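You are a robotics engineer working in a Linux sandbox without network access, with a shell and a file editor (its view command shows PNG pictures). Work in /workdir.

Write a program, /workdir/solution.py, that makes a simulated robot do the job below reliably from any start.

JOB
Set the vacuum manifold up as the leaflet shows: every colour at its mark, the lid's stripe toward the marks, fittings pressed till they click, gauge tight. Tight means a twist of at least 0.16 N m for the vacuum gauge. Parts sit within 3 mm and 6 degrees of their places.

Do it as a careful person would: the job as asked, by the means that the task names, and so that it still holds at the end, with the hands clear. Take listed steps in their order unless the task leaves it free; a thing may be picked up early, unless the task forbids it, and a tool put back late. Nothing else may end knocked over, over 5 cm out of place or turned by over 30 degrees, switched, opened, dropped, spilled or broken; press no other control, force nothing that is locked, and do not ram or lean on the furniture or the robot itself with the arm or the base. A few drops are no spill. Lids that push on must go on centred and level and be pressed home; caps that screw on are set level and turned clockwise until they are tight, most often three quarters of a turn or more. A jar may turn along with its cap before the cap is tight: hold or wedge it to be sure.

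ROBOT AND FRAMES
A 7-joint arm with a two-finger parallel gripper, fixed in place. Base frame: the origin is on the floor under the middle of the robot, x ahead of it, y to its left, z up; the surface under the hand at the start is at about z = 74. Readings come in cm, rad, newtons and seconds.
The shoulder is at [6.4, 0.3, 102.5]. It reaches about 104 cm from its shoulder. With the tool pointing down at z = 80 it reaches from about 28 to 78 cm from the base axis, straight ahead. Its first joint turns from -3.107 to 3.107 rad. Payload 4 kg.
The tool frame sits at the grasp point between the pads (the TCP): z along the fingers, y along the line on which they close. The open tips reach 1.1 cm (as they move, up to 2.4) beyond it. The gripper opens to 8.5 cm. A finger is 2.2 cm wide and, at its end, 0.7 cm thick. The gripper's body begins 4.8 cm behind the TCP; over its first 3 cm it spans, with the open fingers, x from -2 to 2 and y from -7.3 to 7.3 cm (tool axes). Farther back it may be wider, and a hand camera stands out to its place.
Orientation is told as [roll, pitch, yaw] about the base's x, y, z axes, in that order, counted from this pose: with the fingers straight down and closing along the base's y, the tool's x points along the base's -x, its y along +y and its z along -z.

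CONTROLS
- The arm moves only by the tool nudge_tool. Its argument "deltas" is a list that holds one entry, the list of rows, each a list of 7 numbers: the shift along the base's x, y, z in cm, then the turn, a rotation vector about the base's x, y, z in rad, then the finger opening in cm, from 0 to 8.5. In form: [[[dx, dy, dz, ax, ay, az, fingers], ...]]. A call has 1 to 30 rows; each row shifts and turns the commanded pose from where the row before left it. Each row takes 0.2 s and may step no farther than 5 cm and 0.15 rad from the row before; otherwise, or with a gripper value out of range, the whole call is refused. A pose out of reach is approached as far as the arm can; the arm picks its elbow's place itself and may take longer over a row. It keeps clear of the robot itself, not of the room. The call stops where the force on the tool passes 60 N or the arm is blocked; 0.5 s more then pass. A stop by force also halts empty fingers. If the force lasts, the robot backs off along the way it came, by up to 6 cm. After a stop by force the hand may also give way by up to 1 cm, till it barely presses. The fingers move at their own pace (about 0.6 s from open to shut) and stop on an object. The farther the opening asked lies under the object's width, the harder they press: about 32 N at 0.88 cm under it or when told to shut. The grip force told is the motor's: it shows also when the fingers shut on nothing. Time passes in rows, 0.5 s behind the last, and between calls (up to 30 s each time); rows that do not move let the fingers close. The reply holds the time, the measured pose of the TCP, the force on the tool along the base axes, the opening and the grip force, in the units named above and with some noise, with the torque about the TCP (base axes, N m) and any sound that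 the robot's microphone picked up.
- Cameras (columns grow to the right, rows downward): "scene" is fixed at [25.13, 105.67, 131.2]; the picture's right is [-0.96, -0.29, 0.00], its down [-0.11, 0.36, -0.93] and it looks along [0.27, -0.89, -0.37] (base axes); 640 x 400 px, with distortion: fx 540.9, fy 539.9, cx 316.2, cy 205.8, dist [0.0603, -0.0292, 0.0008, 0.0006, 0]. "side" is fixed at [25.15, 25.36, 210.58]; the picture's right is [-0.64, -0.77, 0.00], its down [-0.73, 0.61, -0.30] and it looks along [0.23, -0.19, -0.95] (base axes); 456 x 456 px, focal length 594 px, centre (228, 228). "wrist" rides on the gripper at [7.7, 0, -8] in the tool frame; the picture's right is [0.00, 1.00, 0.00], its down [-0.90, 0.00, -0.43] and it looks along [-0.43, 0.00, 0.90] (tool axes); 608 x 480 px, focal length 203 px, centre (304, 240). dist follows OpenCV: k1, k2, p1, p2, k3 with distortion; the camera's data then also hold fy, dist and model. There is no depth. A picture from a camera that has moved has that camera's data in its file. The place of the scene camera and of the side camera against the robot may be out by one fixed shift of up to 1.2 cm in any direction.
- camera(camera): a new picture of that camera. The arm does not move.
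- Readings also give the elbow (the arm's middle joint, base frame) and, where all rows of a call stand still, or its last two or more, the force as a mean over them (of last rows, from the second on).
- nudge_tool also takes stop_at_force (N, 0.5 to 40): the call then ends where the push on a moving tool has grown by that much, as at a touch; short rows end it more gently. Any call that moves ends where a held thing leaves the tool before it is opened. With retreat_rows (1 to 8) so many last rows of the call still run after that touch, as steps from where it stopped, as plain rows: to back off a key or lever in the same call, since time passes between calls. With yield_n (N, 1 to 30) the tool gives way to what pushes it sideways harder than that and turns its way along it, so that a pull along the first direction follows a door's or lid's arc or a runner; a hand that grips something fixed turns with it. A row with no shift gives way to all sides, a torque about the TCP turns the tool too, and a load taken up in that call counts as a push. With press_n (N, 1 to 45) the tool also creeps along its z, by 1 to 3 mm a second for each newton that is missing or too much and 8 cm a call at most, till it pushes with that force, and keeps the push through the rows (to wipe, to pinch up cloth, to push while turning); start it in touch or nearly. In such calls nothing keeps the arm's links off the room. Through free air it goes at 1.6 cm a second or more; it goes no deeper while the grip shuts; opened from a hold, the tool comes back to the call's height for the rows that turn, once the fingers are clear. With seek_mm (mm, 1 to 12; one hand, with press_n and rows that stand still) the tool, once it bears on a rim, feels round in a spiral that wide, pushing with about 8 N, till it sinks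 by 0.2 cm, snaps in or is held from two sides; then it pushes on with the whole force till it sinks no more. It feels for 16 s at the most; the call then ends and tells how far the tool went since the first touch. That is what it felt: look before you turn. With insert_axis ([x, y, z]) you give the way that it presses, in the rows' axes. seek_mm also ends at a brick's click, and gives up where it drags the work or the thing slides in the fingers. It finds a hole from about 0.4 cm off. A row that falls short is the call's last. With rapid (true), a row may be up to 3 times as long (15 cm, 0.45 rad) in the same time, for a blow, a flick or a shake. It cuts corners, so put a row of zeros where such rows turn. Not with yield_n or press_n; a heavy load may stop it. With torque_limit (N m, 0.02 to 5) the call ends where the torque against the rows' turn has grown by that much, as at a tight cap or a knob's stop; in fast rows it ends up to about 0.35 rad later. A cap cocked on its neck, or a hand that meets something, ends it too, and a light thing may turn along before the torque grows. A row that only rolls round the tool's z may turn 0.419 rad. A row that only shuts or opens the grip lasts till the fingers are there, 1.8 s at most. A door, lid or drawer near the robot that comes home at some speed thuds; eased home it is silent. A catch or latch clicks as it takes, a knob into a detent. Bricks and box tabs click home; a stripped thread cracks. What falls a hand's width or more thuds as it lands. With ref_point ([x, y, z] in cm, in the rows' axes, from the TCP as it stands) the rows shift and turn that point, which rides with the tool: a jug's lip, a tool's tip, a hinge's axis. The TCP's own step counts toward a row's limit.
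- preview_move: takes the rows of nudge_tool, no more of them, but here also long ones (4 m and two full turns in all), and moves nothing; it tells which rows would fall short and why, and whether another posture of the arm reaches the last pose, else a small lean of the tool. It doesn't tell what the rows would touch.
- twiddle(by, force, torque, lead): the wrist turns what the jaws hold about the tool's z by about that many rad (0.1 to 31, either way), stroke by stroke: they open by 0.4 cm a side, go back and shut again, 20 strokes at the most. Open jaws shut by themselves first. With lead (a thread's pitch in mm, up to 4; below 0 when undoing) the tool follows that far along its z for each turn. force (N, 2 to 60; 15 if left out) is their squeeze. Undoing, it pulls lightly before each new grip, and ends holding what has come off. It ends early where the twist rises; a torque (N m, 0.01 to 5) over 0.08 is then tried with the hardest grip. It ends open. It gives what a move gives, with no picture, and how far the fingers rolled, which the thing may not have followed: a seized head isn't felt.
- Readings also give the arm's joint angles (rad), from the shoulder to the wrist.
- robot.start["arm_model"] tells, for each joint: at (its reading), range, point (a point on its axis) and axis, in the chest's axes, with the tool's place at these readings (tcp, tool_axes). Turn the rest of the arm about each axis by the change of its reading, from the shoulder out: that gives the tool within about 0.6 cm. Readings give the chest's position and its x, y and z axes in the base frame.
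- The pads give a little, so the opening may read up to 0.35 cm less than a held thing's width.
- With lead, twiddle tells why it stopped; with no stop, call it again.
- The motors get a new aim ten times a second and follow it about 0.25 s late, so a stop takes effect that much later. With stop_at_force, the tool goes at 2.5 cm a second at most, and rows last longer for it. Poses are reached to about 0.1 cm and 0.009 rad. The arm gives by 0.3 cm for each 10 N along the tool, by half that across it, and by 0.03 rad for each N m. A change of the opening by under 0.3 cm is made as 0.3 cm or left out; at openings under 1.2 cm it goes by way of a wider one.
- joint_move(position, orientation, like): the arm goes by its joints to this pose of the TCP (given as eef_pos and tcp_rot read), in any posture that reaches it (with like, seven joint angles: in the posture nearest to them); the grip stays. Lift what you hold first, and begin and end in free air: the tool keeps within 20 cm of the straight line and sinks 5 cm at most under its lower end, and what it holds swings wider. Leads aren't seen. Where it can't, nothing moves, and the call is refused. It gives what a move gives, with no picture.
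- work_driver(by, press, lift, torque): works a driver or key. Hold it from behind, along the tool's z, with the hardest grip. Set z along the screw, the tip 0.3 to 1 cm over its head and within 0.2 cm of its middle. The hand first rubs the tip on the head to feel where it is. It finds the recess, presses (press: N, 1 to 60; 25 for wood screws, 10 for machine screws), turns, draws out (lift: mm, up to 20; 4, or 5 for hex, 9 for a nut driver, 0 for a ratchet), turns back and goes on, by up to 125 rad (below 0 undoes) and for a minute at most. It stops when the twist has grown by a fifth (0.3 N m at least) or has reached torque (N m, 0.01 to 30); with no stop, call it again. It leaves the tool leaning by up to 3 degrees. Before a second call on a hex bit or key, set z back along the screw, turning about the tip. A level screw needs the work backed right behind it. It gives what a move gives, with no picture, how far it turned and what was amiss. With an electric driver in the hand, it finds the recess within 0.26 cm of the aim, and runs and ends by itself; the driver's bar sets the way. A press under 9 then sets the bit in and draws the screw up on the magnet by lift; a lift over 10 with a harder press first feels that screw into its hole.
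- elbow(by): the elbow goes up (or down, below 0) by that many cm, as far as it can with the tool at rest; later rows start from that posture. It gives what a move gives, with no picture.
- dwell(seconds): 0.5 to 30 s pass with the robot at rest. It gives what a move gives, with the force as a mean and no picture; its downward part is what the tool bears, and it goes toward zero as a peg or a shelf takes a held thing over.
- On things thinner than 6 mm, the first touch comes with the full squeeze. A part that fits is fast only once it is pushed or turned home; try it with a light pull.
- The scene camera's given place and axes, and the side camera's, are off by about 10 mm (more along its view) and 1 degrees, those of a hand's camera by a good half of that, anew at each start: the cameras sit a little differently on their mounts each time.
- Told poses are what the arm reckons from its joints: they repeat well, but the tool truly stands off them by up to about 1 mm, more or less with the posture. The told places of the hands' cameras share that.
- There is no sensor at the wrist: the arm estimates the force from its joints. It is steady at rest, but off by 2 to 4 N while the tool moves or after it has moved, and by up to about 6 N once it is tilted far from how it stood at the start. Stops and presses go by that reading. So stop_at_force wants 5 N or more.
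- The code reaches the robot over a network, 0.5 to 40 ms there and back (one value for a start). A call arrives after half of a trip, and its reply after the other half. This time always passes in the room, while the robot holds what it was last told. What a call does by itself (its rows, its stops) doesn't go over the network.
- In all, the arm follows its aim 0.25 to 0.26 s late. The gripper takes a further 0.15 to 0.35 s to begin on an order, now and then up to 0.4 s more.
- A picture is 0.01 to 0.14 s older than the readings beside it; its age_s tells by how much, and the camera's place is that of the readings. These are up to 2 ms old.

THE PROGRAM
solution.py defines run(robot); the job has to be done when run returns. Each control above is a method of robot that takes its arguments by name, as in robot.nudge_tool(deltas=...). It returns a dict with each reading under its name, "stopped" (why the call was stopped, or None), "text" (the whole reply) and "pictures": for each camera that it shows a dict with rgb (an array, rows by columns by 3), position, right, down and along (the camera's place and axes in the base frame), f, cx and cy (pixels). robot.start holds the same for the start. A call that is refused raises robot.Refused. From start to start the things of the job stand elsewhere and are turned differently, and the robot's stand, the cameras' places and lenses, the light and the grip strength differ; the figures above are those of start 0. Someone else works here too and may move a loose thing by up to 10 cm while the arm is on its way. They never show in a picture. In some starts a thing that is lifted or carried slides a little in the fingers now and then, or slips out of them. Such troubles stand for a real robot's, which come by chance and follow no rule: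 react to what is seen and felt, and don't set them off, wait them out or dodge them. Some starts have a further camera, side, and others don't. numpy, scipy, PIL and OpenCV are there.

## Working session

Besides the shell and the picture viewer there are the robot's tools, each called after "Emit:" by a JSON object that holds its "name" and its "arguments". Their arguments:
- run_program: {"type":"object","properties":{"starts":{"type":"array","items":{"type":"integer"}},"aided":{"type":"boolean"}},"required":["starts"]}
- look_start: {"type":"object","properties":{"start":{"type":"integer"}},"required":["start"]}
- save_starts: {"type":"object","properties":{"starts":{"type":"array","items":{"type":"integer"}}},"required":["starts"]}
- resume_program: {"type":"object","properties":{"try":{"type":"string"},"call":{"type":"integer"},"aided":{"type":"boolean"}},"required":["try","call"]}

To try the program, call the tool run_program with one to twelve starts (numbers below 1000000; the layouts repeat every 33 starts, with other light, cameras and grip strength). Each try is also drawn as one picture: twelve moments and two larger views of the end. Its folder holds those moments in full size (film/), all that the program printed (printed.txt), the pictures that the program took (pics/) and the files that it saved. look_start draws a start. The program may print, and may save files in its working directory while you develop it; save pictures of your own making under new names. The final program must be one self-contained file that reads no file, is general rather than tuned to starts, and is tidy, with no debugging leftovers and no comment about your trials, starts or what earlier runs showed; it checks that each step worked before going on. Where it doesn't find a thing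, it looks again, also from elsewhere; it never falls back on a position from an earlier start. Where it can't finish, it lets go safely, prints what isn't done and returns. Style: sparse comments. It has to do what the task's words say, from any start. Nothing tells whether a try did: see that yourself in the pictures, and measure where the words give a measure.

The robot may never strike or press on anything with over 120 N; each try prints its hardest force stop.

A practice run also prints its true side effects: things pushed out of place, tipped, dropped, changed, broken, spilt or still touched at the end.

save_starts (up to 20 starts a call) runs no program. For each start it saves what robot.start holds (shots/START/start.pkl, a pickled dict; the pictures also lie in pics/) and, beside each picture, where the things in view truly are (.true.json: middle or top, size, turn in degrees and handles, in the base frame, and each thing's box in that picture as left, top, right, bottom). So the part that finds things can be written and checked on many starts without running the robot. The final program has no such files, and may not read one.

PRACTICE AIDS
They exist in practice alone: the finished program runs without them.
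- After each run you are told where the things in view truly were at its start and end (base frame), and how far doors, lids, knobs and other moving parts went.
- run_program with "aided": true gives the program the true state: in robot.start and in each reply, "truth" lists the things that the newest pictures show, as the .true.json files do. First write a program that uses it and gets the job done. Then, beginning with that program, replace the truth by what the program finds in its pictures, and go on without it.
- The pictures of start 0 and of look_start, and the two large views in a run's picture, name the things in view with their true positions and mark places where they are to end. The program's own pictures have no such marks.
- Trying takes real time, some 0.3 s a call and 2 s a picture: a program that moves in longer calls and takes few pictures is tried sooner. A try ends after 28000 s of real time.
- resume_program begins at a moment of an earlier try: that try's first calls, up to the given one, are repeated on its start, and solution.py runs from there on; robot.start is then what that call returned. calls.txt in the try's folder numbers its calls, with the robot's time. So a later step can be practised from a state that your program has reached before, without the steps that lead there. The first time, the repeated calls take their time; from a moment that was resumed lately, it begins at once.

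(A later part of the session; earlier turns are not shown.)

View /workdir/v/sides0.png

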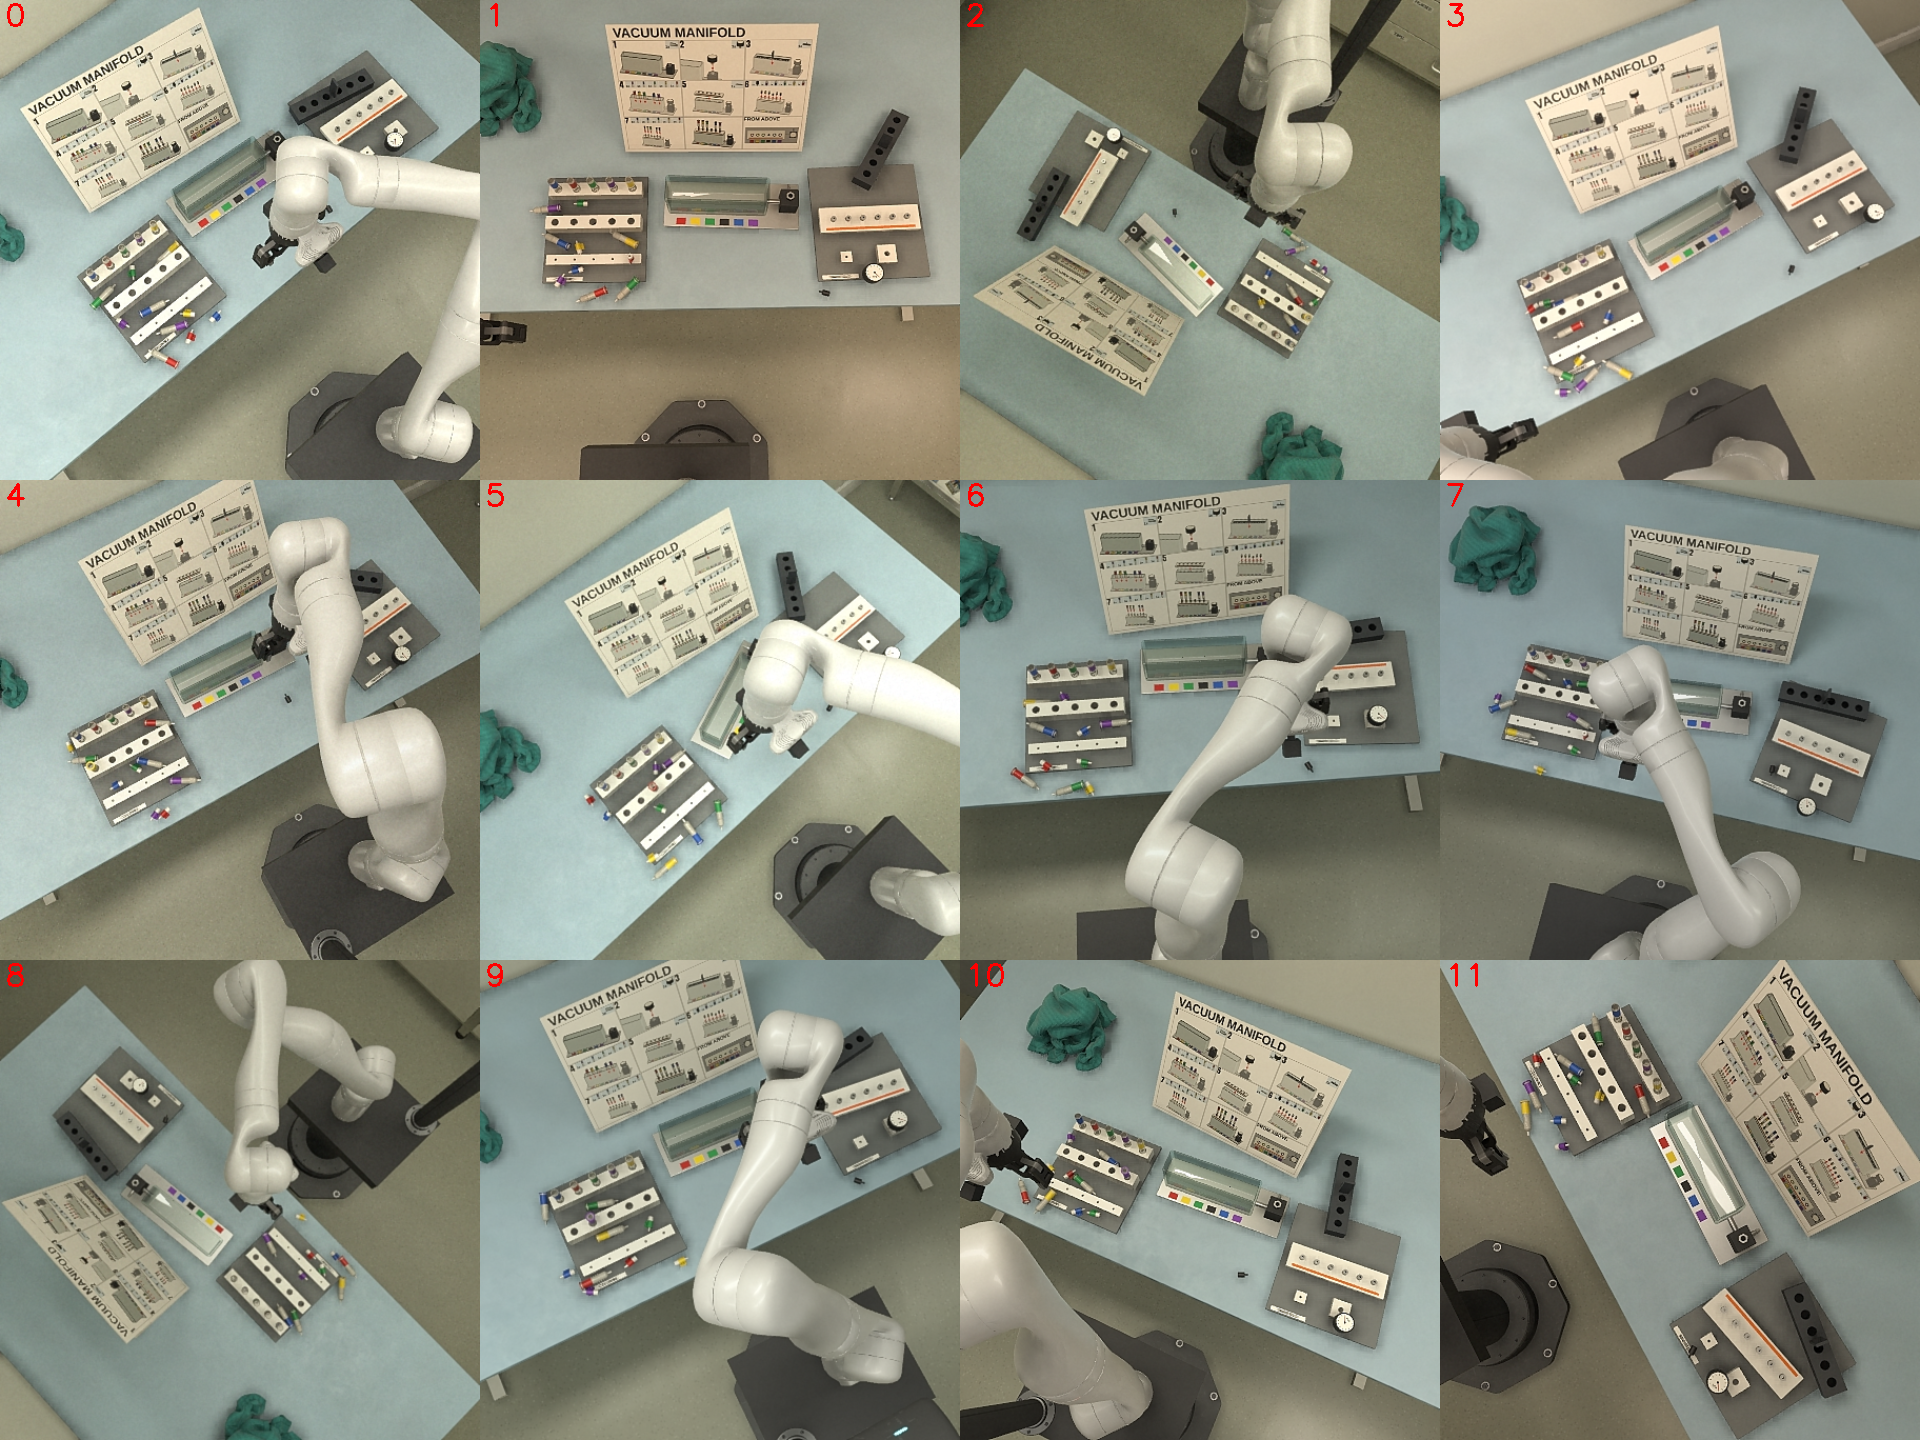

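```bash
cd /workdir; cat > tr.py <<'E'
import json
def truth(s):
    T={}
    for c in ['scene','wrist','side']:
        try:
            for t in json.load(open(f'/workdir/shots/{s}/pics/000_{c}.true.json'))['things']: T[t['name']]=t
        except Exception as e: pass
    return T
E
python3 - <<'E'
from tr import truth
names=set()
for s in range(33):
    T=truth(s); names|=set(T)
    f=lambda n:(f"{T[n]['centre']} y{T[n]['yaw']:.0f} t{T[n]['tilt']}" if n in T else '-')
    print(s,'tank',f('manifold tank'),'rack',f('collection rack'),'lid',f('manifold lid'),'plug',f('blanking plug'),'tube',T.get('green collection tube',{}).get('centre'))
print(sorted(names))
for s in range(33):
    T=truth(s)
    print(s,' | '.join(f"{n[0]}{n.split()[1][0]} {t['centre'][0]:.0f},{t['centre'][1]:.0f},{t['centre'][2]} t{t['tilt']}" for n,t in sorted(T.items()) if 'stopcock' in n or 'column' in n))
E
```

```text
0 tank [70.7, -9.4, 79.1] y-94 t0 rack [71.8, -41.3, 79.0] y79 t0 lid [63.7, -44.2, 76.4] y-94 t0 plug [51.6, -22.0, 74.6] y-13 t90 tube [71.7, 20.5, 79.2]
1 tank [68.4, -10.3, 79.1] y-93 t0 rack [81.5, -45.6, 78.8] y-32 t5 lid [64.0, -41.2, 76.4] y-88 t0 plug [47.7, -30.3, 74.6] y74 t90 tube [71.7, 20.5, 79.2]
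2 tank [60.8, 5.9, 79.1] y-102 t0 rack [65.9, -32.9, 78.9] y3 t5 lid [54.8, -24.7, 76.4] y3 t0 plug [48.0, -0.8, 74.6] y38 t90 tube [61.7, 35.5, 79.2]
3 tank [54.2, -15.3, 79.1] y-85 t0 rack [67.3, -49.8, 78.8] y136 t6 lid [51.4, -47.1, 76.4] y-87 t0 plug [35.6, -30.1, 74.6] y131 t90 tube [56.7, 15.5, 79.2]
4 tank [60.8, 5.2, 79.1] y-91 t0 rack [68.5, -31.3, 79.0] y-127 t0 lid [55.1, -31.6, 76.4] y-82 t0 plug [47.8, -3.5, 74.6] y-2 t90 tube [61.7, 35.5, 79.2]
5 tank [63.4, -5.0, 79.1] y-68 t0 rack [77.3, -37.5, 78.7] y-35 t5 lid [59.5, -37.9, 76.4] y-91 t0 plug [45.5, -21.1, 74.6] y-72 t90 tube [66.7, 25.5, 79.2]
6 tank [67.2, -9.2, 79.1] y-91 t0 rack [72.4, -38.4, 79.0] y95 t0 lid [61.9, -38.5, 76.4] y90 t0 plug [42.5, -28.9, 74.6] y-153 t90 tube [66.7, 20.5, 79.2]
7 tank [63.6, 0.6, 79.1] y-84 t0 rack [71.4, -31.2, 79.0] y-92 t0 lid [60.0, -32.4, 76.4] y-101 t0 plug [52.3, -22.3, 75.7] y-100 t90 tube [66.7, 30.5, 79.2]
8 tank [61.0, -10.9, 79.1] y-83 t0 rack [65.6, -41.1, 79.0] y-95 t0 lid [52.7, -43.1, 76.4] y-87 t0 plug [45.0, -32.0, 75.7] y-145 t90 tube [61.7, 20.5, 79.2]
9 tank [61.7, -0.3, 79.1] y-92 t0 rack [65.5, -29.1, 79.0] y-81 t0 lid [55.0, -30.6, 76.4] y-96 t0 plug [37.6, -21.4, 74.6] y-137 t90 tube [61.7, 30.5, 79.2]
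10 tank [54.8, -0.4, 79.1] y-87 t0 rack [66.6, -26.4, 78.7] y-172 t4 lid [48.1, -31.1, 76.4] y-86 t0 plug [39.0, -12.1, 74.6] y-66 t90 tube [56.7, 30.5, 79.2]
11 tank [71.7, -3.8, 79.1] y-92 t0 rack [74.5, -39.7, 79.0] y81 t0 lid [64.0, -34.7, 76.4] y102 t0 plug [53.0, -30.8, 75.7] y-142 t90 tube [71.7, 25.5, 79.2]
12 tank [59.8, -10.0, 79.1] y-100 t0 rack [69.6, -46.3, 78.9] y-29 t5 lid [54.0, -42.9, 76.4] y-92 t0 plug [48.2, -18.8, 74.6] y-92 t90 tube [61.4, 20.6, 79.2]
13 tank [63.5, -8.7, 79.1] y-67 t0 rack [70.4, -46.4, 79.0] y-91 t0 lid [61.4, -46.2, 76.4] y-91 t0 plug [42.6, -30.0, 74.6] y-118 t90 tube [66.7, 20.5, 79.2]
14 tank [61.9, -4.7, 79.1] y-92 t0 rack [69.5, -32.7, 78.7] y165 t4 lid [51.4, -35.1, 76.4] y-92 t0 plug [49.9, -9.7, 74.6] y132 t90 tube [61.7, 25.5, 79.2]
15 tank [73.0, -15.0, 79.1] y-98 t0 rack [87.8, -49.8, 78.7] y-137 t4 lid [69.6, -49.6, 76.4] y-84 t0 plug [59.4, -22.2, 74.6] y-36 t90 tube [76.7, 15.5, 79.2]
16 tank [68.1, -3.9, 79.1] y-89 t0 rack [76.9, -41.0, 79.0] y-133 t0 lid [63.7, -36.5, 76.4] y-90 t0 plug [51.2, -20.4, 74.6] y0 t90 tube [71.7, 25.5, 79.2]
17 tank [55.8, 4.8, 79.1] y-103 t0 rack [61.5, -28.2, 79.0] y-115 t0 lid [50.1, -29.3, 76.4] y-96 t0 plug [35.6, -1.1, 74.6] y-12 t90 tube [56.7, 35.5, 79.2]
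18 tank [64.7, 0.0, 79.1] y-86 t0 rack [76.2, -31.4, 78.7] y177 t4 lid [57.0, -32.4, 76.4] y-93 t0 plug [43.1, -16.5, 74.6] y8 t90 tube [66.7, 30.5, 79.2]
19 tank [71.3, -13.9, 79.1] y-91 t0 rack [75.7, -46.2, 79.0] y76 t0 lid [64.7, -46.0, 76.4] y-96 t0 plug [49.4, -20.7, 74.6] y141 t90 tube [71.7, 15.5, 79.2]
20 tank [65.7, -6.7, 79.1] y-91 t0 rack [76.7, -37.0, 78.7] y-155 t4 lid [59.2, -36.9, 76.4] y-90 t0 plug [55.1, -18.1, 74.6] y38 t90 tube [66.8, 25.8, 79.2]
21 tank [65.4, 0.3, 79.1] y-84 t0 rack [77.3, -32.1, 78.7] y8 t4 lid [58.4, -32.4, 76.4] y-86 t0 plug [46.8, -21.8, 75.7] y46 t90 tube [66.7, 30.5, 79.2]
22 tank [63.5, -5.7, 79.1] y-88 t0 rack [77.3, -42.9, 78.8] y-172 t5 lid [60.8, -38.5, 76.4] y-88 t0 plug [42.2, -16.2, 74.6] y-111 t90 tube [66.7, 25.5, 79.2]
23 tank [71.2, -9.4, 79.1] y-76 t0 rack [81.0, -41.0, 78.9] y159 t5 lid [65.3, -41.1, 76.4] y-86 t0 plug [55.5, -20.4, 74.6] y-70 t90 tube [71.7, 20.5, 79.2]
24 tank [59.4, -5.3, 79.1] y-95 t0 rack [71.3, -41.9, 78.9] y174 t5 lid [56.0, -36.5, 76.4] y-91 t0 plug [49.1, -14.3, 74.6] y31 t90 tube [61.7, 25.5, 79.2]
25 tank [66.9, 1.5, 79.1] y93 t0 rack [76.3, -32.5, 78.8] y-146 t5 lid [59.2, -28.4, 76.4] y-89 t0 plug [48.7, -13.2, 74.6] y160 t90 tube [66.7, 30.5, 79.2]
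26 tank [65.6, -14.5, 79.1] y-106 t0 rack [73.4, -52.6, 78.9] y-54 t7 lid [58.1, -47.4, 76.4] y-91 t0 plug [48.5, -25.3, 74.6] y-142 t90 tube [66.7, 15.5, 79.2]
27 tank [71.0, -5.6, 79.1] y-85 t0 rack [76.9, -40.3, 79.0] y-88 t0 lid [67.9, -40.6, 76.4] y-88 t0 plug [48.5, -21.1, 74.6] y-53 t90 tube [71.7, 25.5, 79.2]
28 tank [54.9, 5.9, 79.1] y72 t0 rack [55.6, -29.3, 79.0] y90 t0 lid [47.4, -26.3, 76.4] y-92 t0 plug [38.0, -14.4, 75.7] y1 t90 tube [56.7, 35.5, 79.2]
29 tank [54.4, -14.9, 79.1] y-88 t0 rack [58.0, -46.3, 79.0] y-82 t0 lid [47.4, -47.6, 76.4] y-86 t0 plug [41.5, -30.3, 74.6] y-69 t90 tube [56.4, 15.5, 79.2]
30 tank [61.9, -5.6, 79.1] y-96 t0 rack [66.3, -40.7, 79.0] y-126 t0 lid [53.7, -38.2, 76.4] y-93 t0 plug [49.0, -29.0, 75.7] y-100 t90 tube [60.8, 26.2, 79.2]
31 tank [61.1, -11.1, 79.1] y-92 t0 rack [70.5, -44.5, 78.8] y129 t7 lid [54.7, -43.9, 76.4] y-80 t0 plug [40.3, -22.6, 74.6] y52 t90 tube [61.7, 20.5, 79.2]
32 tank [68.0, -15.2, 79.1] y-87 t0 rack [80.5, -48.2, 78.7] y-19 t4 lid [62.1, -50.4, 76.4] y-86 t0 plug [59.2, -22.4, 74.6] y-89 t90 tube [71.7, 15.5, 79.2]
['blanking plug', 'blue collection tube', 'blue stopcock', 'collection rack', 'green collection tube', 'green filter column', 'green stopcock', 'manifold lid', 'manifold tank', 'purple collection tube', 'red collection tube', 'red filter column', 'red stopcock', 'yellow collection tube', 'yellow filter column', 'yellow stopcock']
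0 bs 49,14,74.5 t90 | gf 68,30,75.8 t90 | gs 68,22,75.6 t90 | rf 49,28,75.5 t100 | rs 49,21,74.5 t90 | yf 66,13,75.9 t88 | ys 53,18,75.6 t90
1 bs 54,24,75.6 t90 | gf 49,13,75.2 t76 | gs 69,24,75.6 t90 | rf 48,21,74.8 t88 | rs 55,12,77.1 t0 | yf 60,14,75.9 t88 | ys 59,24,75.6 t90
2 bs 49,30,75.6 t90 | gf 36,31,74.8 t88 | gs 49,45,75.6 t90 | rf 50,39,75.9 t88 | rs 39,40,74.5 t90 | yf 54,44,78.9 t0 | ys 56,33,75.8 t90
3 bs 44,11,75.6 t90 | gf 38,26,75.8 t90 | gs 52,22,75.6 t90 | rf 45,20,75.9 t88 | rs 53,26,75.6 t90 | yf 33,14,75.1 t93 | ys 38,21,75.6 t90
4 bs 49,42,75.6 t90 | gf 58,46,75.9 t87 | gs 50,36,75.6 t90 | rf 57,26,75.9 t88 | rs 38,35,74.5 t90 | yf 54,44,78.9 t0 | ys 62,48,74.9 t90
5 bs 62,38,74.8 t60 | gf 44,18,75.3 t74 | gs 55,28,75.6 t90 | rf 59,26,78.9 t0 | rs 68,39,74.5 t90 | yf 44,36,74.8 t88 | ys 48,36,75.6 t90
6 bs 54,19,75.6 t90 | gf 42,23,74.8 t88 | gs 47,19,75.6 t90 | rf 44,32,74.8 t88 | rs 47,27,75.6 t90 | yf 61,29,75.9 t88 | ys 41,18,74.5 t90
7 bs 62,30,75.6 t90 | gf 63,24,75.9 t88 | gs 47,24,75.6 t90 | rf 63,38,75.9 t88 | rs 50,22,77.1 t0 | yf 48,37,75.9 t88 | ys 40,31,74.5 t90
8 bs 38,27,74.6 t90 | gf 58,32,75.8 t86 | gs 43,27,75.7 t90 | rf 38,32,74.8 t88 | rs 43,22,75.6 t90 | yf 43,34,75.2 t76 | ys 37,13,74.5 t90
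9 bs 47,44,74.5 t90 | gf 58,31,75.9 t88 | gs 49,24,75.6 t90 | rf 43,39,75.8 t90 | rs 43,31,75.6 t90 | yf 51,32,75.9 t88 | ys 39,21,74.5 t90
10 bs 37,30,75.6 t90 | gf 43,31,75.9 t88 | gs 38,26,75.6 t90 | rf 36,45,74.8 t88 | rs 44,36,75.6 t90 | yf 36,38,75.8 t86 | ys 44,42,75.6 t90
11 bs 52,22,75.6 t90 | gf 67,35,75.9 t88 | gs 58,28,75.6 t90 | rf 68,17,75.9 t88 | rs 54,35,75.6 t90 | yf 46,26,74.8 t88 | ys 61,22,75.7 t90
12 bs 41,26,75.6 t90 | gf 38,22,74.8 t88 | gs 56,14,75.6 t90 | rf 57,33,75.8 t105 | rs 63,34,74.5 t90 | yf 58,25,75.9 t88 | ys 49,22,75.6 t90
13 bs 64,14,75.6 t90 | gf 48,29,75.9 t88 | gs 54,19,75.6 t90 | rf 54,27,75.9 t88 | rs 55,30,75.6 t90 | yf 44,23,75.3 t73 | ys 63,31,75.6 t90
14 bs 56,41,74.5 t90 | gf 58,20,75.9 t88 | gs 39,27,74.8 t61 | rf 39,23,75.2 t76 | rs 36,30,74.5 t90 | yf 49,28,75.9 t88 | ys 60,40,74.6 t90
15 bs 59,15,75.7 t90 | gf 72,23,75.9 t88 | gs 60,24,77.1 t0 | rf 65,22,75.9 t88 | rs 51,12,74.5 t90 | yf 56,7,75.9 t87 | ys 57,22,75.6 t90
16 bs 58,31,75.6 t90 | gf 69,39,75.2 t76 | gs 68,18,75.6 t90 | rf 53,33,75.9 t88 | rs 51,20,75.6 t90 | yf 60,22,75.9 t88 | ys 68,32,75.6 t90
17 bs 34,28,74.5 t90 | gf 44,34,75.9 t88 | gs 30,34,74.5 t90 | rf 43,41,75.9 t88 | rs 52,33,75.6 t90 | yf 53,46,75.9 t87 | ys 34,42,74.7 t90
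18 bs 56,24,75.7 t90 | gf 53,30,75.9 t88 | gs 44,24,75.0 t60 | rf 44,34,75.5 t100 | rs 41,26,74.5 t90 | yf 61,27,75.9 t88 | ys 53,35,75.7 t90
19 bs 46,18,74.5 t90 | gf 60,23,75.9 t88 | gs 49,24,74.6 t90 | rf 52,12,75.9 t88 | rs 52,26,75.6 t90 | yf 59,16,75.9 t88 | ys 67,19,75.6 t90
20 bs 54,29,75.6 t90 | gf 53,19,75.9 t88 | gs 46,25,75.6 t90 | rf 62,24,75.9 t88 | rs 45,31,74.9 t90 | yf 42,38,74.8 t88 | ys 53,35,75.6 t90
21 bs 47,26,75.6 t90 | gf 62,24,75.9 t88 | gs 44,43,74.5 t90 | rf 62,32,75.9 t88 | rs 56,27,75.6 t90 | yf 54,36,75.9 t88 | ys 53,32,75.6 t90
22 bs 57,39,74.5 t90 | gf 59,21,78.9 t0 | gs 45,20,74.5 t90 | rf 61,25,75.9 t88 | rs 53,20,75.6 t90 | yf 55,27,75.9 t88 | ys 60,38,74.6 t90
23 bs 59,24,75.6 t90 | gf 64,16,78.9 t0 | gs 60,28,75.6 t90 | rf 66,27,75.9 t88 | rs 49,16,74.5 t90 | yf 52,21,76.1 t97 | ys 50,32,74.8 t90
24 bs 43,28,75.6 t90 | gf 54,21,78.9 t0 | gs 59,30,75.9 t90 | rf 57,26,75.9 t88 | rs 42,24,75.6 t90 | yf 39,33,75.3 t74 | ys 49,24,75.6 t90
25 bs 55,24,75.6 t90 | gf 62,26,75.9 t88 | gs 53,32,75.7 t90 | rf 55,37,75.9 t88 | rs 67,44,74.5 t90 | yf 61,42,75.9 t107 | ys 46,27,75.6 t90
26 bs 56,15,75.7 t90 | gf 54,9,75.9 t88 | gs 44,26,74.8 t90 | rf 43,14,75.2 t76 | rs 62,26,75.6 t90 | yf 54,26,75.8 t87 | ys 45,21,75.3 t127
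27 bs 48,29,74.5 t90 | gf 67,34,75.9 t88 | gs 58,20,75.6 t90 | rf 49,21,75.5 t99 | rs 55,17,77.1 t0 | yf 60,32,75.9 t88 | ys 68,23,75.6 t90
28 bs 52,31,75.6 t90 | gf 37,33,75.8 t90 | gs 38,44,75.6 t90 | rf 45,43,75.9 t88 | rs 54,43,75.6 t90 | yf 46,27,75.8 t90 | ys 52,46,75.6 t90
29 bs 37,18,75.6 t90 | gf 52,13,75.9 t88 | gs 52,19,75.6 t90 | rf 36,26,75.8 t90 | rs 44,18,75.6 t90 | yf 53,26,75.8 t90 | ys 34,10,74.8 t90
30 bs 38,26,74.5 t90 | gf 42,36,75.8 t90 | gs 55,32,75.6 t90 | rf 49,34,75.9 t88 | rs 51,21,75.7 t90 | yf 47,35,75.8 t90 | ys 39,31,75.6 t90
31 bs 49,25,75.6 t90 | gf 43,14,75.9 t88 | gs 38,32,74.5 t90 | rf 50,12,75.9 t88 | rs 51,17,75.6 t90 | yf 58,20,75.9 t88 | ys 43,20,75.6 t90
32 bs 59,26,75.6 t90 | gf 59,22,75.9 t88 | gs 48,20,74.6 t90 | rf 61,7,75.9 t88 | rs 52,11,75.6 t90 | yf 64,29,74.8 t88 | ys 53,17,75.6 t90
```

Emit:
{"name": "look_start", "arguments": {"start": 1}}

```text
clock: 0.0
eef_pos: [36.48, 27.95, 107.65]
tcp_rot: [0.0, 0.0, 0.0]
force: [0.0, 0.0, 0.0]
torque: [0.0, 0.0, 0.0]
opening: 8.53
gripper_force: 0.1
joint angles: [0.641, 0.253, -0.131, 1.47, 0.033, 1.422, 2.368]
elbow: [14.71, 5.79, 143.19]
chest position: [-0.01, 0.01, 102.48]
chest axes: [[1.0, 0.0, 0.0], [0.0, 1.0, 0.0], [0.0, 0.0, 1.0]]
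pictures: runs/003_start1/pics/000_scene.png, runs/003_start1/pics/000_wrist.png, runs/003_start1/pics/000_side.png
```

View /workdir/runs/003_start1/pics/000_side.png

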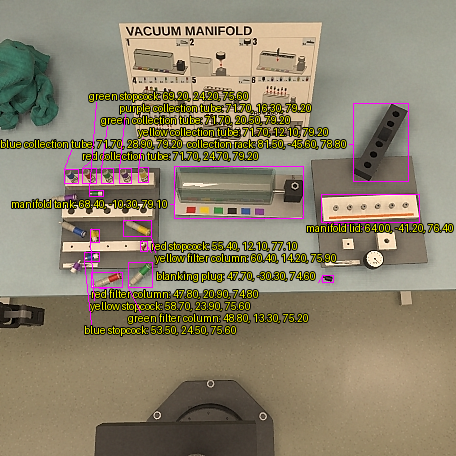

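```bash
cd /workdir; python3 - <<'E'
import pickle,cv2,numpy as np
ims=[]
for s in range(12,33):
    d=pickle.load(open(f'shots/{s}/start.pkl','rb'))
    p=d['pictures']
    if s>=20: print(s,d['eef_pos'],d['tcp_rot'],d['joint angles'],list(p))
    im=cv2.resize(p['side']['rgb'][:,:,::-1],(400,400),interpolation=cv2.INTER_AREA).copy()
    cv2.putText(im,str(s),(5,25),0,1,(0,0,255),2)
    ims.append(im)
a=ims[1:]
cv2.imwrite(f'v/sides1.png',np.vstack([np.hstack(a[i:i+5]) for i in range(0,len(a),5)]))
E
```

```text
20 [45.95, 2.13, 107.35] [0.0, -0.002, 0.0] [-0.798, 0.703, -1.627, 1.497, 0.707, 1.662, 2.374] ['scene', 'wrist', 'side']
21 [29.5, 35.24, 104.85] [0.0, 0.0, 0.0] [0.958, 0.284, -0.028, 1.515, 0.009, 1.344, 2.154] ['scene', 'wrist', 'side']
22 [32.05, 32.96, 109.98] [0.0, 0.0, -0.002] [0.904, 0.257, 0.009, 1.386, -0.002, 1.501, 2.244] ['scene', 'wrist', 'side']
23 [38.81, 24.64, 111.32] [0.0, 0.0, 0.005] [0.562, 0.234, -0.105, 1.374, 0.023, 1.534, 2.482] ['scene', 'wrist', 'side']
24 [45.08, -0.32, 108.81] [0.0, 0.0, -0.001] [-0.888, 0.62, -1.576, 1.484, 0.623, 1.644, 2.506] ['scene', 'wrist', 'side']
25 [47.87, -3.78, 104.28] [0.002, 0.0, -0.002] [2.185, -0.843, 1.41, 1.567, 0.836, 1.691, 2.421] ['scene', 'wrist', 'side']
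26 [29.42, 35.33, 108.39] [0.0, 0.0, 0.0] [0.976, 0.269, -0.009, 1.419, 0.002, 1.452, 2.157] ['scene', 'wrist', 'side']
27 [33.58, 31.72, 100.9] [0.002, 0.0, 0.0] [0.841, 0.302, -0.01, 1.621, 0.002, 1.218, 2.288] ['scene', 'wrist', 'side']
28 [36.57, 27.9, 108.03] [0.0, 0.0, 0.0] [0.618, 0.253, -0.159, 1.457, 0.04, 1.435, 2.365] ['scene', 'wrist', 'side']
29 [45.82, 3.75, 102.75] [0.0, 0.0, 0.002] [-0.67, 0.449, -1.121, 1.614, 0.412, 1.34, 2.635] ['scene', 'wrist', 'side']
30 [46.95, 27.43, 105.59] [0.0, -0.002, 0.0] [0.436, 0.459, -0.255, 1.246, 0.113, 1.449, 2.464] ['scene', 'wrist', 'side']
31 [35.76, 28.92, 104.4] [0.0, 0.0, 0.0] [0.716, 0.267, -0.068, 1.553, 0.017, 1.321, 2.354] ['scene', 'wrist', 'side']
32 [49.56, -22.27, 104.69] [0.0, 0.0, 0.0] [-0.112, 0.471, 0.602, 1.307, -0.262, 1.442, -2.445] ['scene', 'wrist', 'side']
```

View /workdir/v/sides1.png

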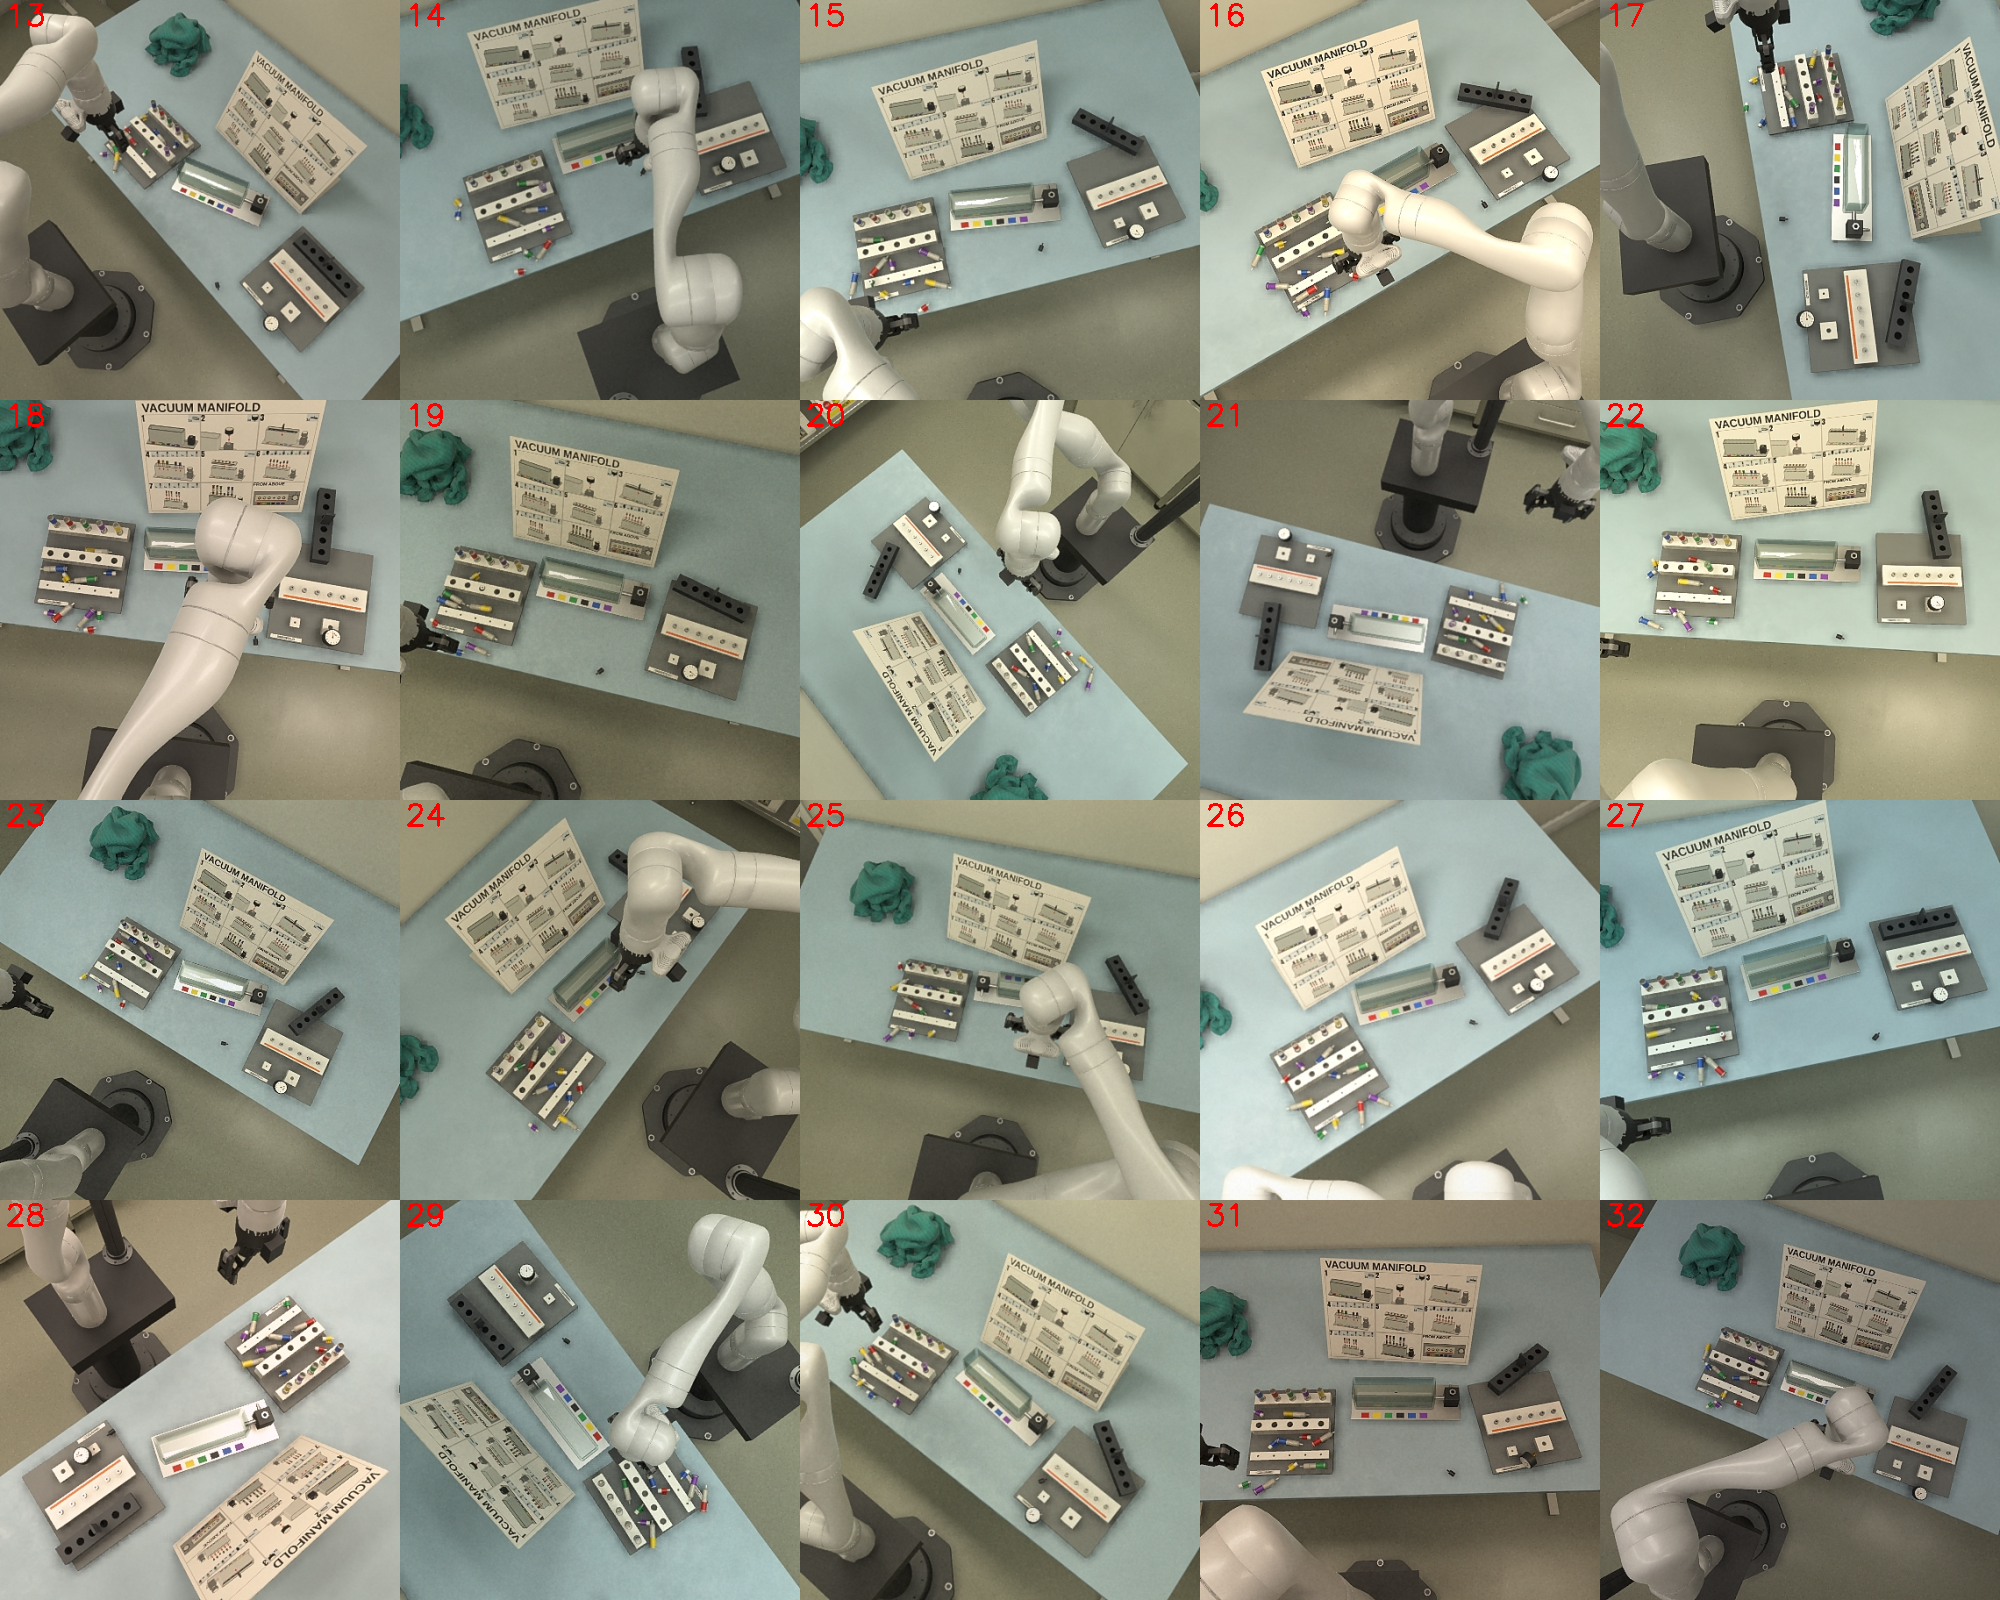

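```bash
mkdir -p /workdir/dev && cd /workdir/dev && cat > base.py <<'E'
import math, time, pickle
import numpy as np
import cv2
from scipy.spatial.transform import Rotation as Rot

R0 = np.diag([-1.0, 1.0, -1.0])
def rz(a): return Rot.from_rotvec([0, 0, a]).as_matrix()
def ry(a): return Rot.from_rotvec([0, a, 0]).as_matrix()
def rx(a): return Rot.from_rotvec([a, 0, 0]).as_matrix()
def pose_of(r):
    return np.array(r["eef_pos"], float), Rot.from_euler("xyz", r["tcp_rot"]).as_matrix() @ R0

class Arm:
    def __init__(s, robot):
        s.r = robot; s.take(robot.start); s.g = 8.5; s.n = 0; s.log = []
    def take(s, rep):
        s.last = rep; s.p, s.R = pose_of(rep); return rep
    def rows(s, p, R, g=None, step=4.0, turn=0.13):
        g = s.g if g is None else g
        d = np.array(p, float) - s.p; w = Rot.from_matrix(R @ s.R.T).as_rotvec()
        n = max(1, int(np.ceil(max(np.linalg.norm(d) / step, np.linalg.norm(w) / turn))))
        return [[*(d / n), *(w / n), g]] * n
    def go(s, p=None, R=None, g=None, step=4.0, turn=0.13, show=False, **kw):
        p = s.p if p is None else p; R = s.R if R is None else R
        rows = s.rows(p, R, g, step, turn)
        if g is not None: s.g = g
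        for i in range(0, len(rows), 30):
            rep = s.take(s.r.nudge_tool(deltas=[[list(map(float, r)) for r in rows[i:i+30]]], **kw))
            if rep["stopped"]: break
        err = np.linalg.norm(s.p - p); ea = Rot.from_matrix(R @ s.R.T).magnitude()
        print("go", np.round(p, 2), "err %.2f %.3f" % (err, ea), "F", rep["force"], "op", rep["opening"], rep["gripper_force"], "q", rep["joint angles"], rep["stopped"], list(rep.get("pictures", {})))
        if show: print(rep["text"])
        return rep
    def pic(s, cam="wrist", tag=""):
        rep = s.r.camera(camera=cam); p = dict(rep["pictures"][cam])
        p["tag"] = tag; p["tcp"] = s.p.copy(); p["R"] = s.R.copy(); p["opening"] = s.last["opening"]; p["truth"] = rep.get("truth")
        s.log.append(p); return p
    def save(s):
        pickle.dump(s.log, open("log.pkl", "wb"))
E
cat > ex1.py <<'E'
def campose(eye, target, yaw=0.0):
    a = np.array(target, float) - np.array(eye, float); a /= np.linalg.norm(a)
    right = np.array([-np.sin(yaw), np.cos(yaw), 0.0]); right -= a * (right @ a); right /= np.linalg.norm(right)
    down = np.cross(a, right)
    C = np.array([[0, 1, 0], [-0.9029, 0, -0.43], [-0.43, 0, 0.9029]]).T
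    R = np.column_stack([right, down, a]) @ C.T
    R = Rot.from_matrix(R).as_matrix()
    return np.array(eye) - R @ np.array([7.7, 0, -8]), R

def run(robot):
    A = Arm(robot)
    print([k for k in robot.start])
    A.go([55, 0, 105], show=True)
    t=time.time(); A.pic(); print('pic time',time.time()-t)
    rep = robot.preview_move(deltas=[[[60, 0, 0, 0, 0, 0, 8.5]]]); print(rep)
    for y in (0, -11, -22):
        for eye, tg in (([70, y, 102], [88, y, 82]), ([76, y, 105], [96, y, 90])):
            p, R = campose(eye, tg)
            A.go(p, R); A.pic(tag="leaf")
    A.go([55, 0, 105], R0)
    for xy in ([52, 20], [62, 20], [70, 20], [66, -5], [70, -22], [50, -30], [54, -42], [64, -42], [74, -42]):
        A.go([xy[0], xy[1], 92], R0); A.pic(tag="top")
    A.pic("side"); A.pic("scene")
    A.save()
E
cat > mk.sh <<'E'
#!/bin/bash
cd /workdir/dev; cat "$@" > /workdir/solution.py; python3 -m py_compile /workdir/solution.py
E
chmod +x mk.sh; ./mk.sh base.py ex1.py
```

```text
(no output)
```

Emit:
{"name": "run_program", "arguments": {"starts": [1], "aided": true}}

```text
start 1: the program ran to its end; ended at 27 s after 36 calls; force stops 0; side effects: none; picture: runs/004_start1/film.png
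truly, at the start (base frame, cm): manifold tank middle [68.4, -10.3, 79.1], turned -93.0 degrees; collection rack middle [81.5, -45.6, 78.8], turned -32.0 degrees; manifold lid middle [64.0, -41.2, 76.4], turned -88.0 degrees; red collection tube middle [71.7, 24.7, 79.2], turned -90.0 degrees; yellow collection tube middle [71.7, 12.1, 79.2], turned -90.0 degrees; green collection tube middle [71.7, 20.5, 79.2], turned -90.0 degrees; blue collection tube middle [71.7, 28.9, 79.2], turned -90.0 degrees; purple collection tube middle [71.7, 16.3, 79.2], turned -90.0 degrees; red stopcock middle [55.4, 12.1, 77.1], turned -90.0 degrees; red filter column middle [47.8, 20.9, 74.8], turned -157.0 degrees; yellow stopcock middle [58.7, 23.9, 75.6], turned -70.0 degrees; yellow filter column middle [60.4, 14.2, 75.9], turned -20.0 degrees; green stopcock middle [69.2, 24.2, 75.6], turned -2.0 degrees; green filter column middle [48.8, 13.3, 75.2], turned -179.0 degrees; blanking plug middle [47.7, -30.3, 74.6], turned 74.0 degrees; blue stopcock middle [53.5, 24.5, 75.6], turned 13.0 degrees
truly, at the end (base frame, cm): manifold tank middle [68.4, -10.3, 79.1], turned -93.0 degrees; collection rack middle [81.5, -45.6, 78.8], turned -32.0 degrees; manifold lid middle [64.0, -41.2, 76.4], turned -88.0 degrees; red collection tube middle [71.7, 24.7, 79.2], turned -90.0 degrees; yellow collection tube middle [71.7, 12.1, 79.2], turned -90.0 degrees; green collection tube middle [71.7, 20.5, 79.2], turned -90.0 degrees; blue collection tube middle [71.7, 28.9, 79.2], turned -90.0 degrees; purple collection tube middle [71.7, 16.3, 79.2], turned -90.0 degrees; red stopcock middle [55.4, 12.1, 77.1], turned -90.0 degrees; red filter column middle [47.8, 20.9, 74.8], turned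 -157.0 degrees; yellow stopcock middle [58.7, 23.9, 75.6], turned -70.0 degrees; yellow filter column middle [60.4, 14.2, 75.9], turned -20.0 degrees; green stopcock middle [69.2, 24.2, 75.6], turned -2.0 degrees; green filter column middle [48.8, 13.3, 75.2], turned -179.0 degrees; blanking plug middle [47.7, -30.3, 74.6], turned 74.0 degrees; blue stopcock middle [53.5, 24.5, 75.6], turned 13.0 degrees
t': 90, 'foot_top_z': [74.7, 76.5]}, {'name': 'green filter column', 'centre': [48.8, 13.3, 75.2], 'size': [1.9, 1.9, 7.0], 'yaw': -179.0, 'tilt': 76, 'foot_top_z': [73.3, 77.2]}, {'name': 'blanking plug', 'centre': [47.7, -30.3, 74.6], 'size': [1.2, 1.2, 2.4], 'yaw': 74.0, 'tilt': 90, 'foot_top_z': [74.0, 75.2]}, {'name': 'blue stopcock', 'centre': [53.5, 24.5, 75.6], 'size': [1.2, 1.8, 3.2], 'yaw': 13.0, 'tilt': 90, 'foot_top_z': [74.8, 76.5]}], 'pictures': {}}
go [79.66  0.   96.52] err 0.06 0.003 F [-1.8, -0.7, 2.0] op 8.53 0.0 q [-0.073, 0.93, -0.223, 0.707, 0.197, 1.229, 3.065] None []
go [ 86.53   0.   101.49] err 0.07 0.003 F [-1.9, -1.7, 1.6] op 8.53 0.0 q [-0.063, 0.993, -0.284, 0.492, 0.276, 1.192, 3.065] None []
go [ 79.66 -11.    96.52] err 0.08 0.005 F [-0.8, -1.1, 1.0] op 8.53 0.0 q [-0.375, 1.051, -0.843, 0.628, 0.731, 1.342, 3.06] None []
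go [ 86.53 -11.   101.49] err 0.19 0.003 F [-0.7, 1.1, 1.0] op 8.53 0.0 q [-0.318, 1.227, -1.669, 0.379, 1.567, 1.447, 3.061] None []
go [ 79.66 -22.    96.52] err 11.49 0.166 F [-1.4, -0.4, 0.9] op 8.53 0.1 q [-0.36, 1.251, -1.772, 0.424, 1.662, 1.492, 3.053] None []
go [ 86.53 -22.   101.49] err 8.74 0.022 F [-2.4, -0.5, 0.1] op 8.53 0.1 q [-0.375, 1.253, -1.773, 0.436, 1.655, 1.484, 3.056] None []
go [ 55   0 105] err 0.04 0.007 F [-0.2, 0.7, 1.5] op 8.53 0.1 q [-0.62, 0.916, -1.604, 1.253, 0.953, 1.792, 2.428] None []
go [52 20 92] err 0.05 0.002 F [-2.0, 0.1, 2.7] op 8.53 0.1 q [-0.23, 1.031, -1.431, 1.477, 1.021, 1.501, 1.953] None []
go [62 20 92] err 0.07 0.005 F [-1.0, 0.1, 2.0] op 8.53 0.0 q [-0.113, 1.129, -1.368, 1.072, 1.084, 1.614, 2.218] None []
go [70 20 92] err 0.03 0.003 F [-1.2, 0.4, 1.2] op 8.53 0.1 q [0.063, 1.211, -1.279, 0.59, 1.129, 1.714, 2.51] None []
go [66 -5 92] err 0.15 0.011 F [-0.3, 0.0, 2.2] op 8.53 0.0 q [-0.527, 1.148, -1.395, 1.037, 1.121, 1.635, 2.662] None []
go [ 70 -22  92] err 1.69 0.003 F [-0.8, -1.3, 2.5] op 8.53 0.1 q [-0.569, 1.314, -1.679, 0.627, 1.506, 1.84, 3.06] None []
go [ 50 -30  92] err 0.07 0.003 F [-0.1, 0.2, 2.0] op 8.53 0.0 q [-1.169, 1.286, -1.765, 1.358, 1.328, 1.812, 2.896] None []
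go [ 54 -42  92] err 6.88 0.003 F [-0.8, 0.2, 2.4] op 8.53 0.0 q [-1.08, 1.454, -2.046, 1.148, 1.66, 2.051, 3.065] None []
go [ 64 -42  92] err 13.73 0.010 F [-1.0, 0.0, 2.5] op 8.53 0.1 q [-1.08, 1.454, -2.042, 1.145, 1.662, 2.049, 3.06] None []
go [ 74 -42  92] err 22.90 0.010 F [-2.0, -0.4, 2.2] op 8.53 0.0 q [-1.094, 1.422, -1.972, 1.14, 1.6, 1.998, 3.061] None []
```

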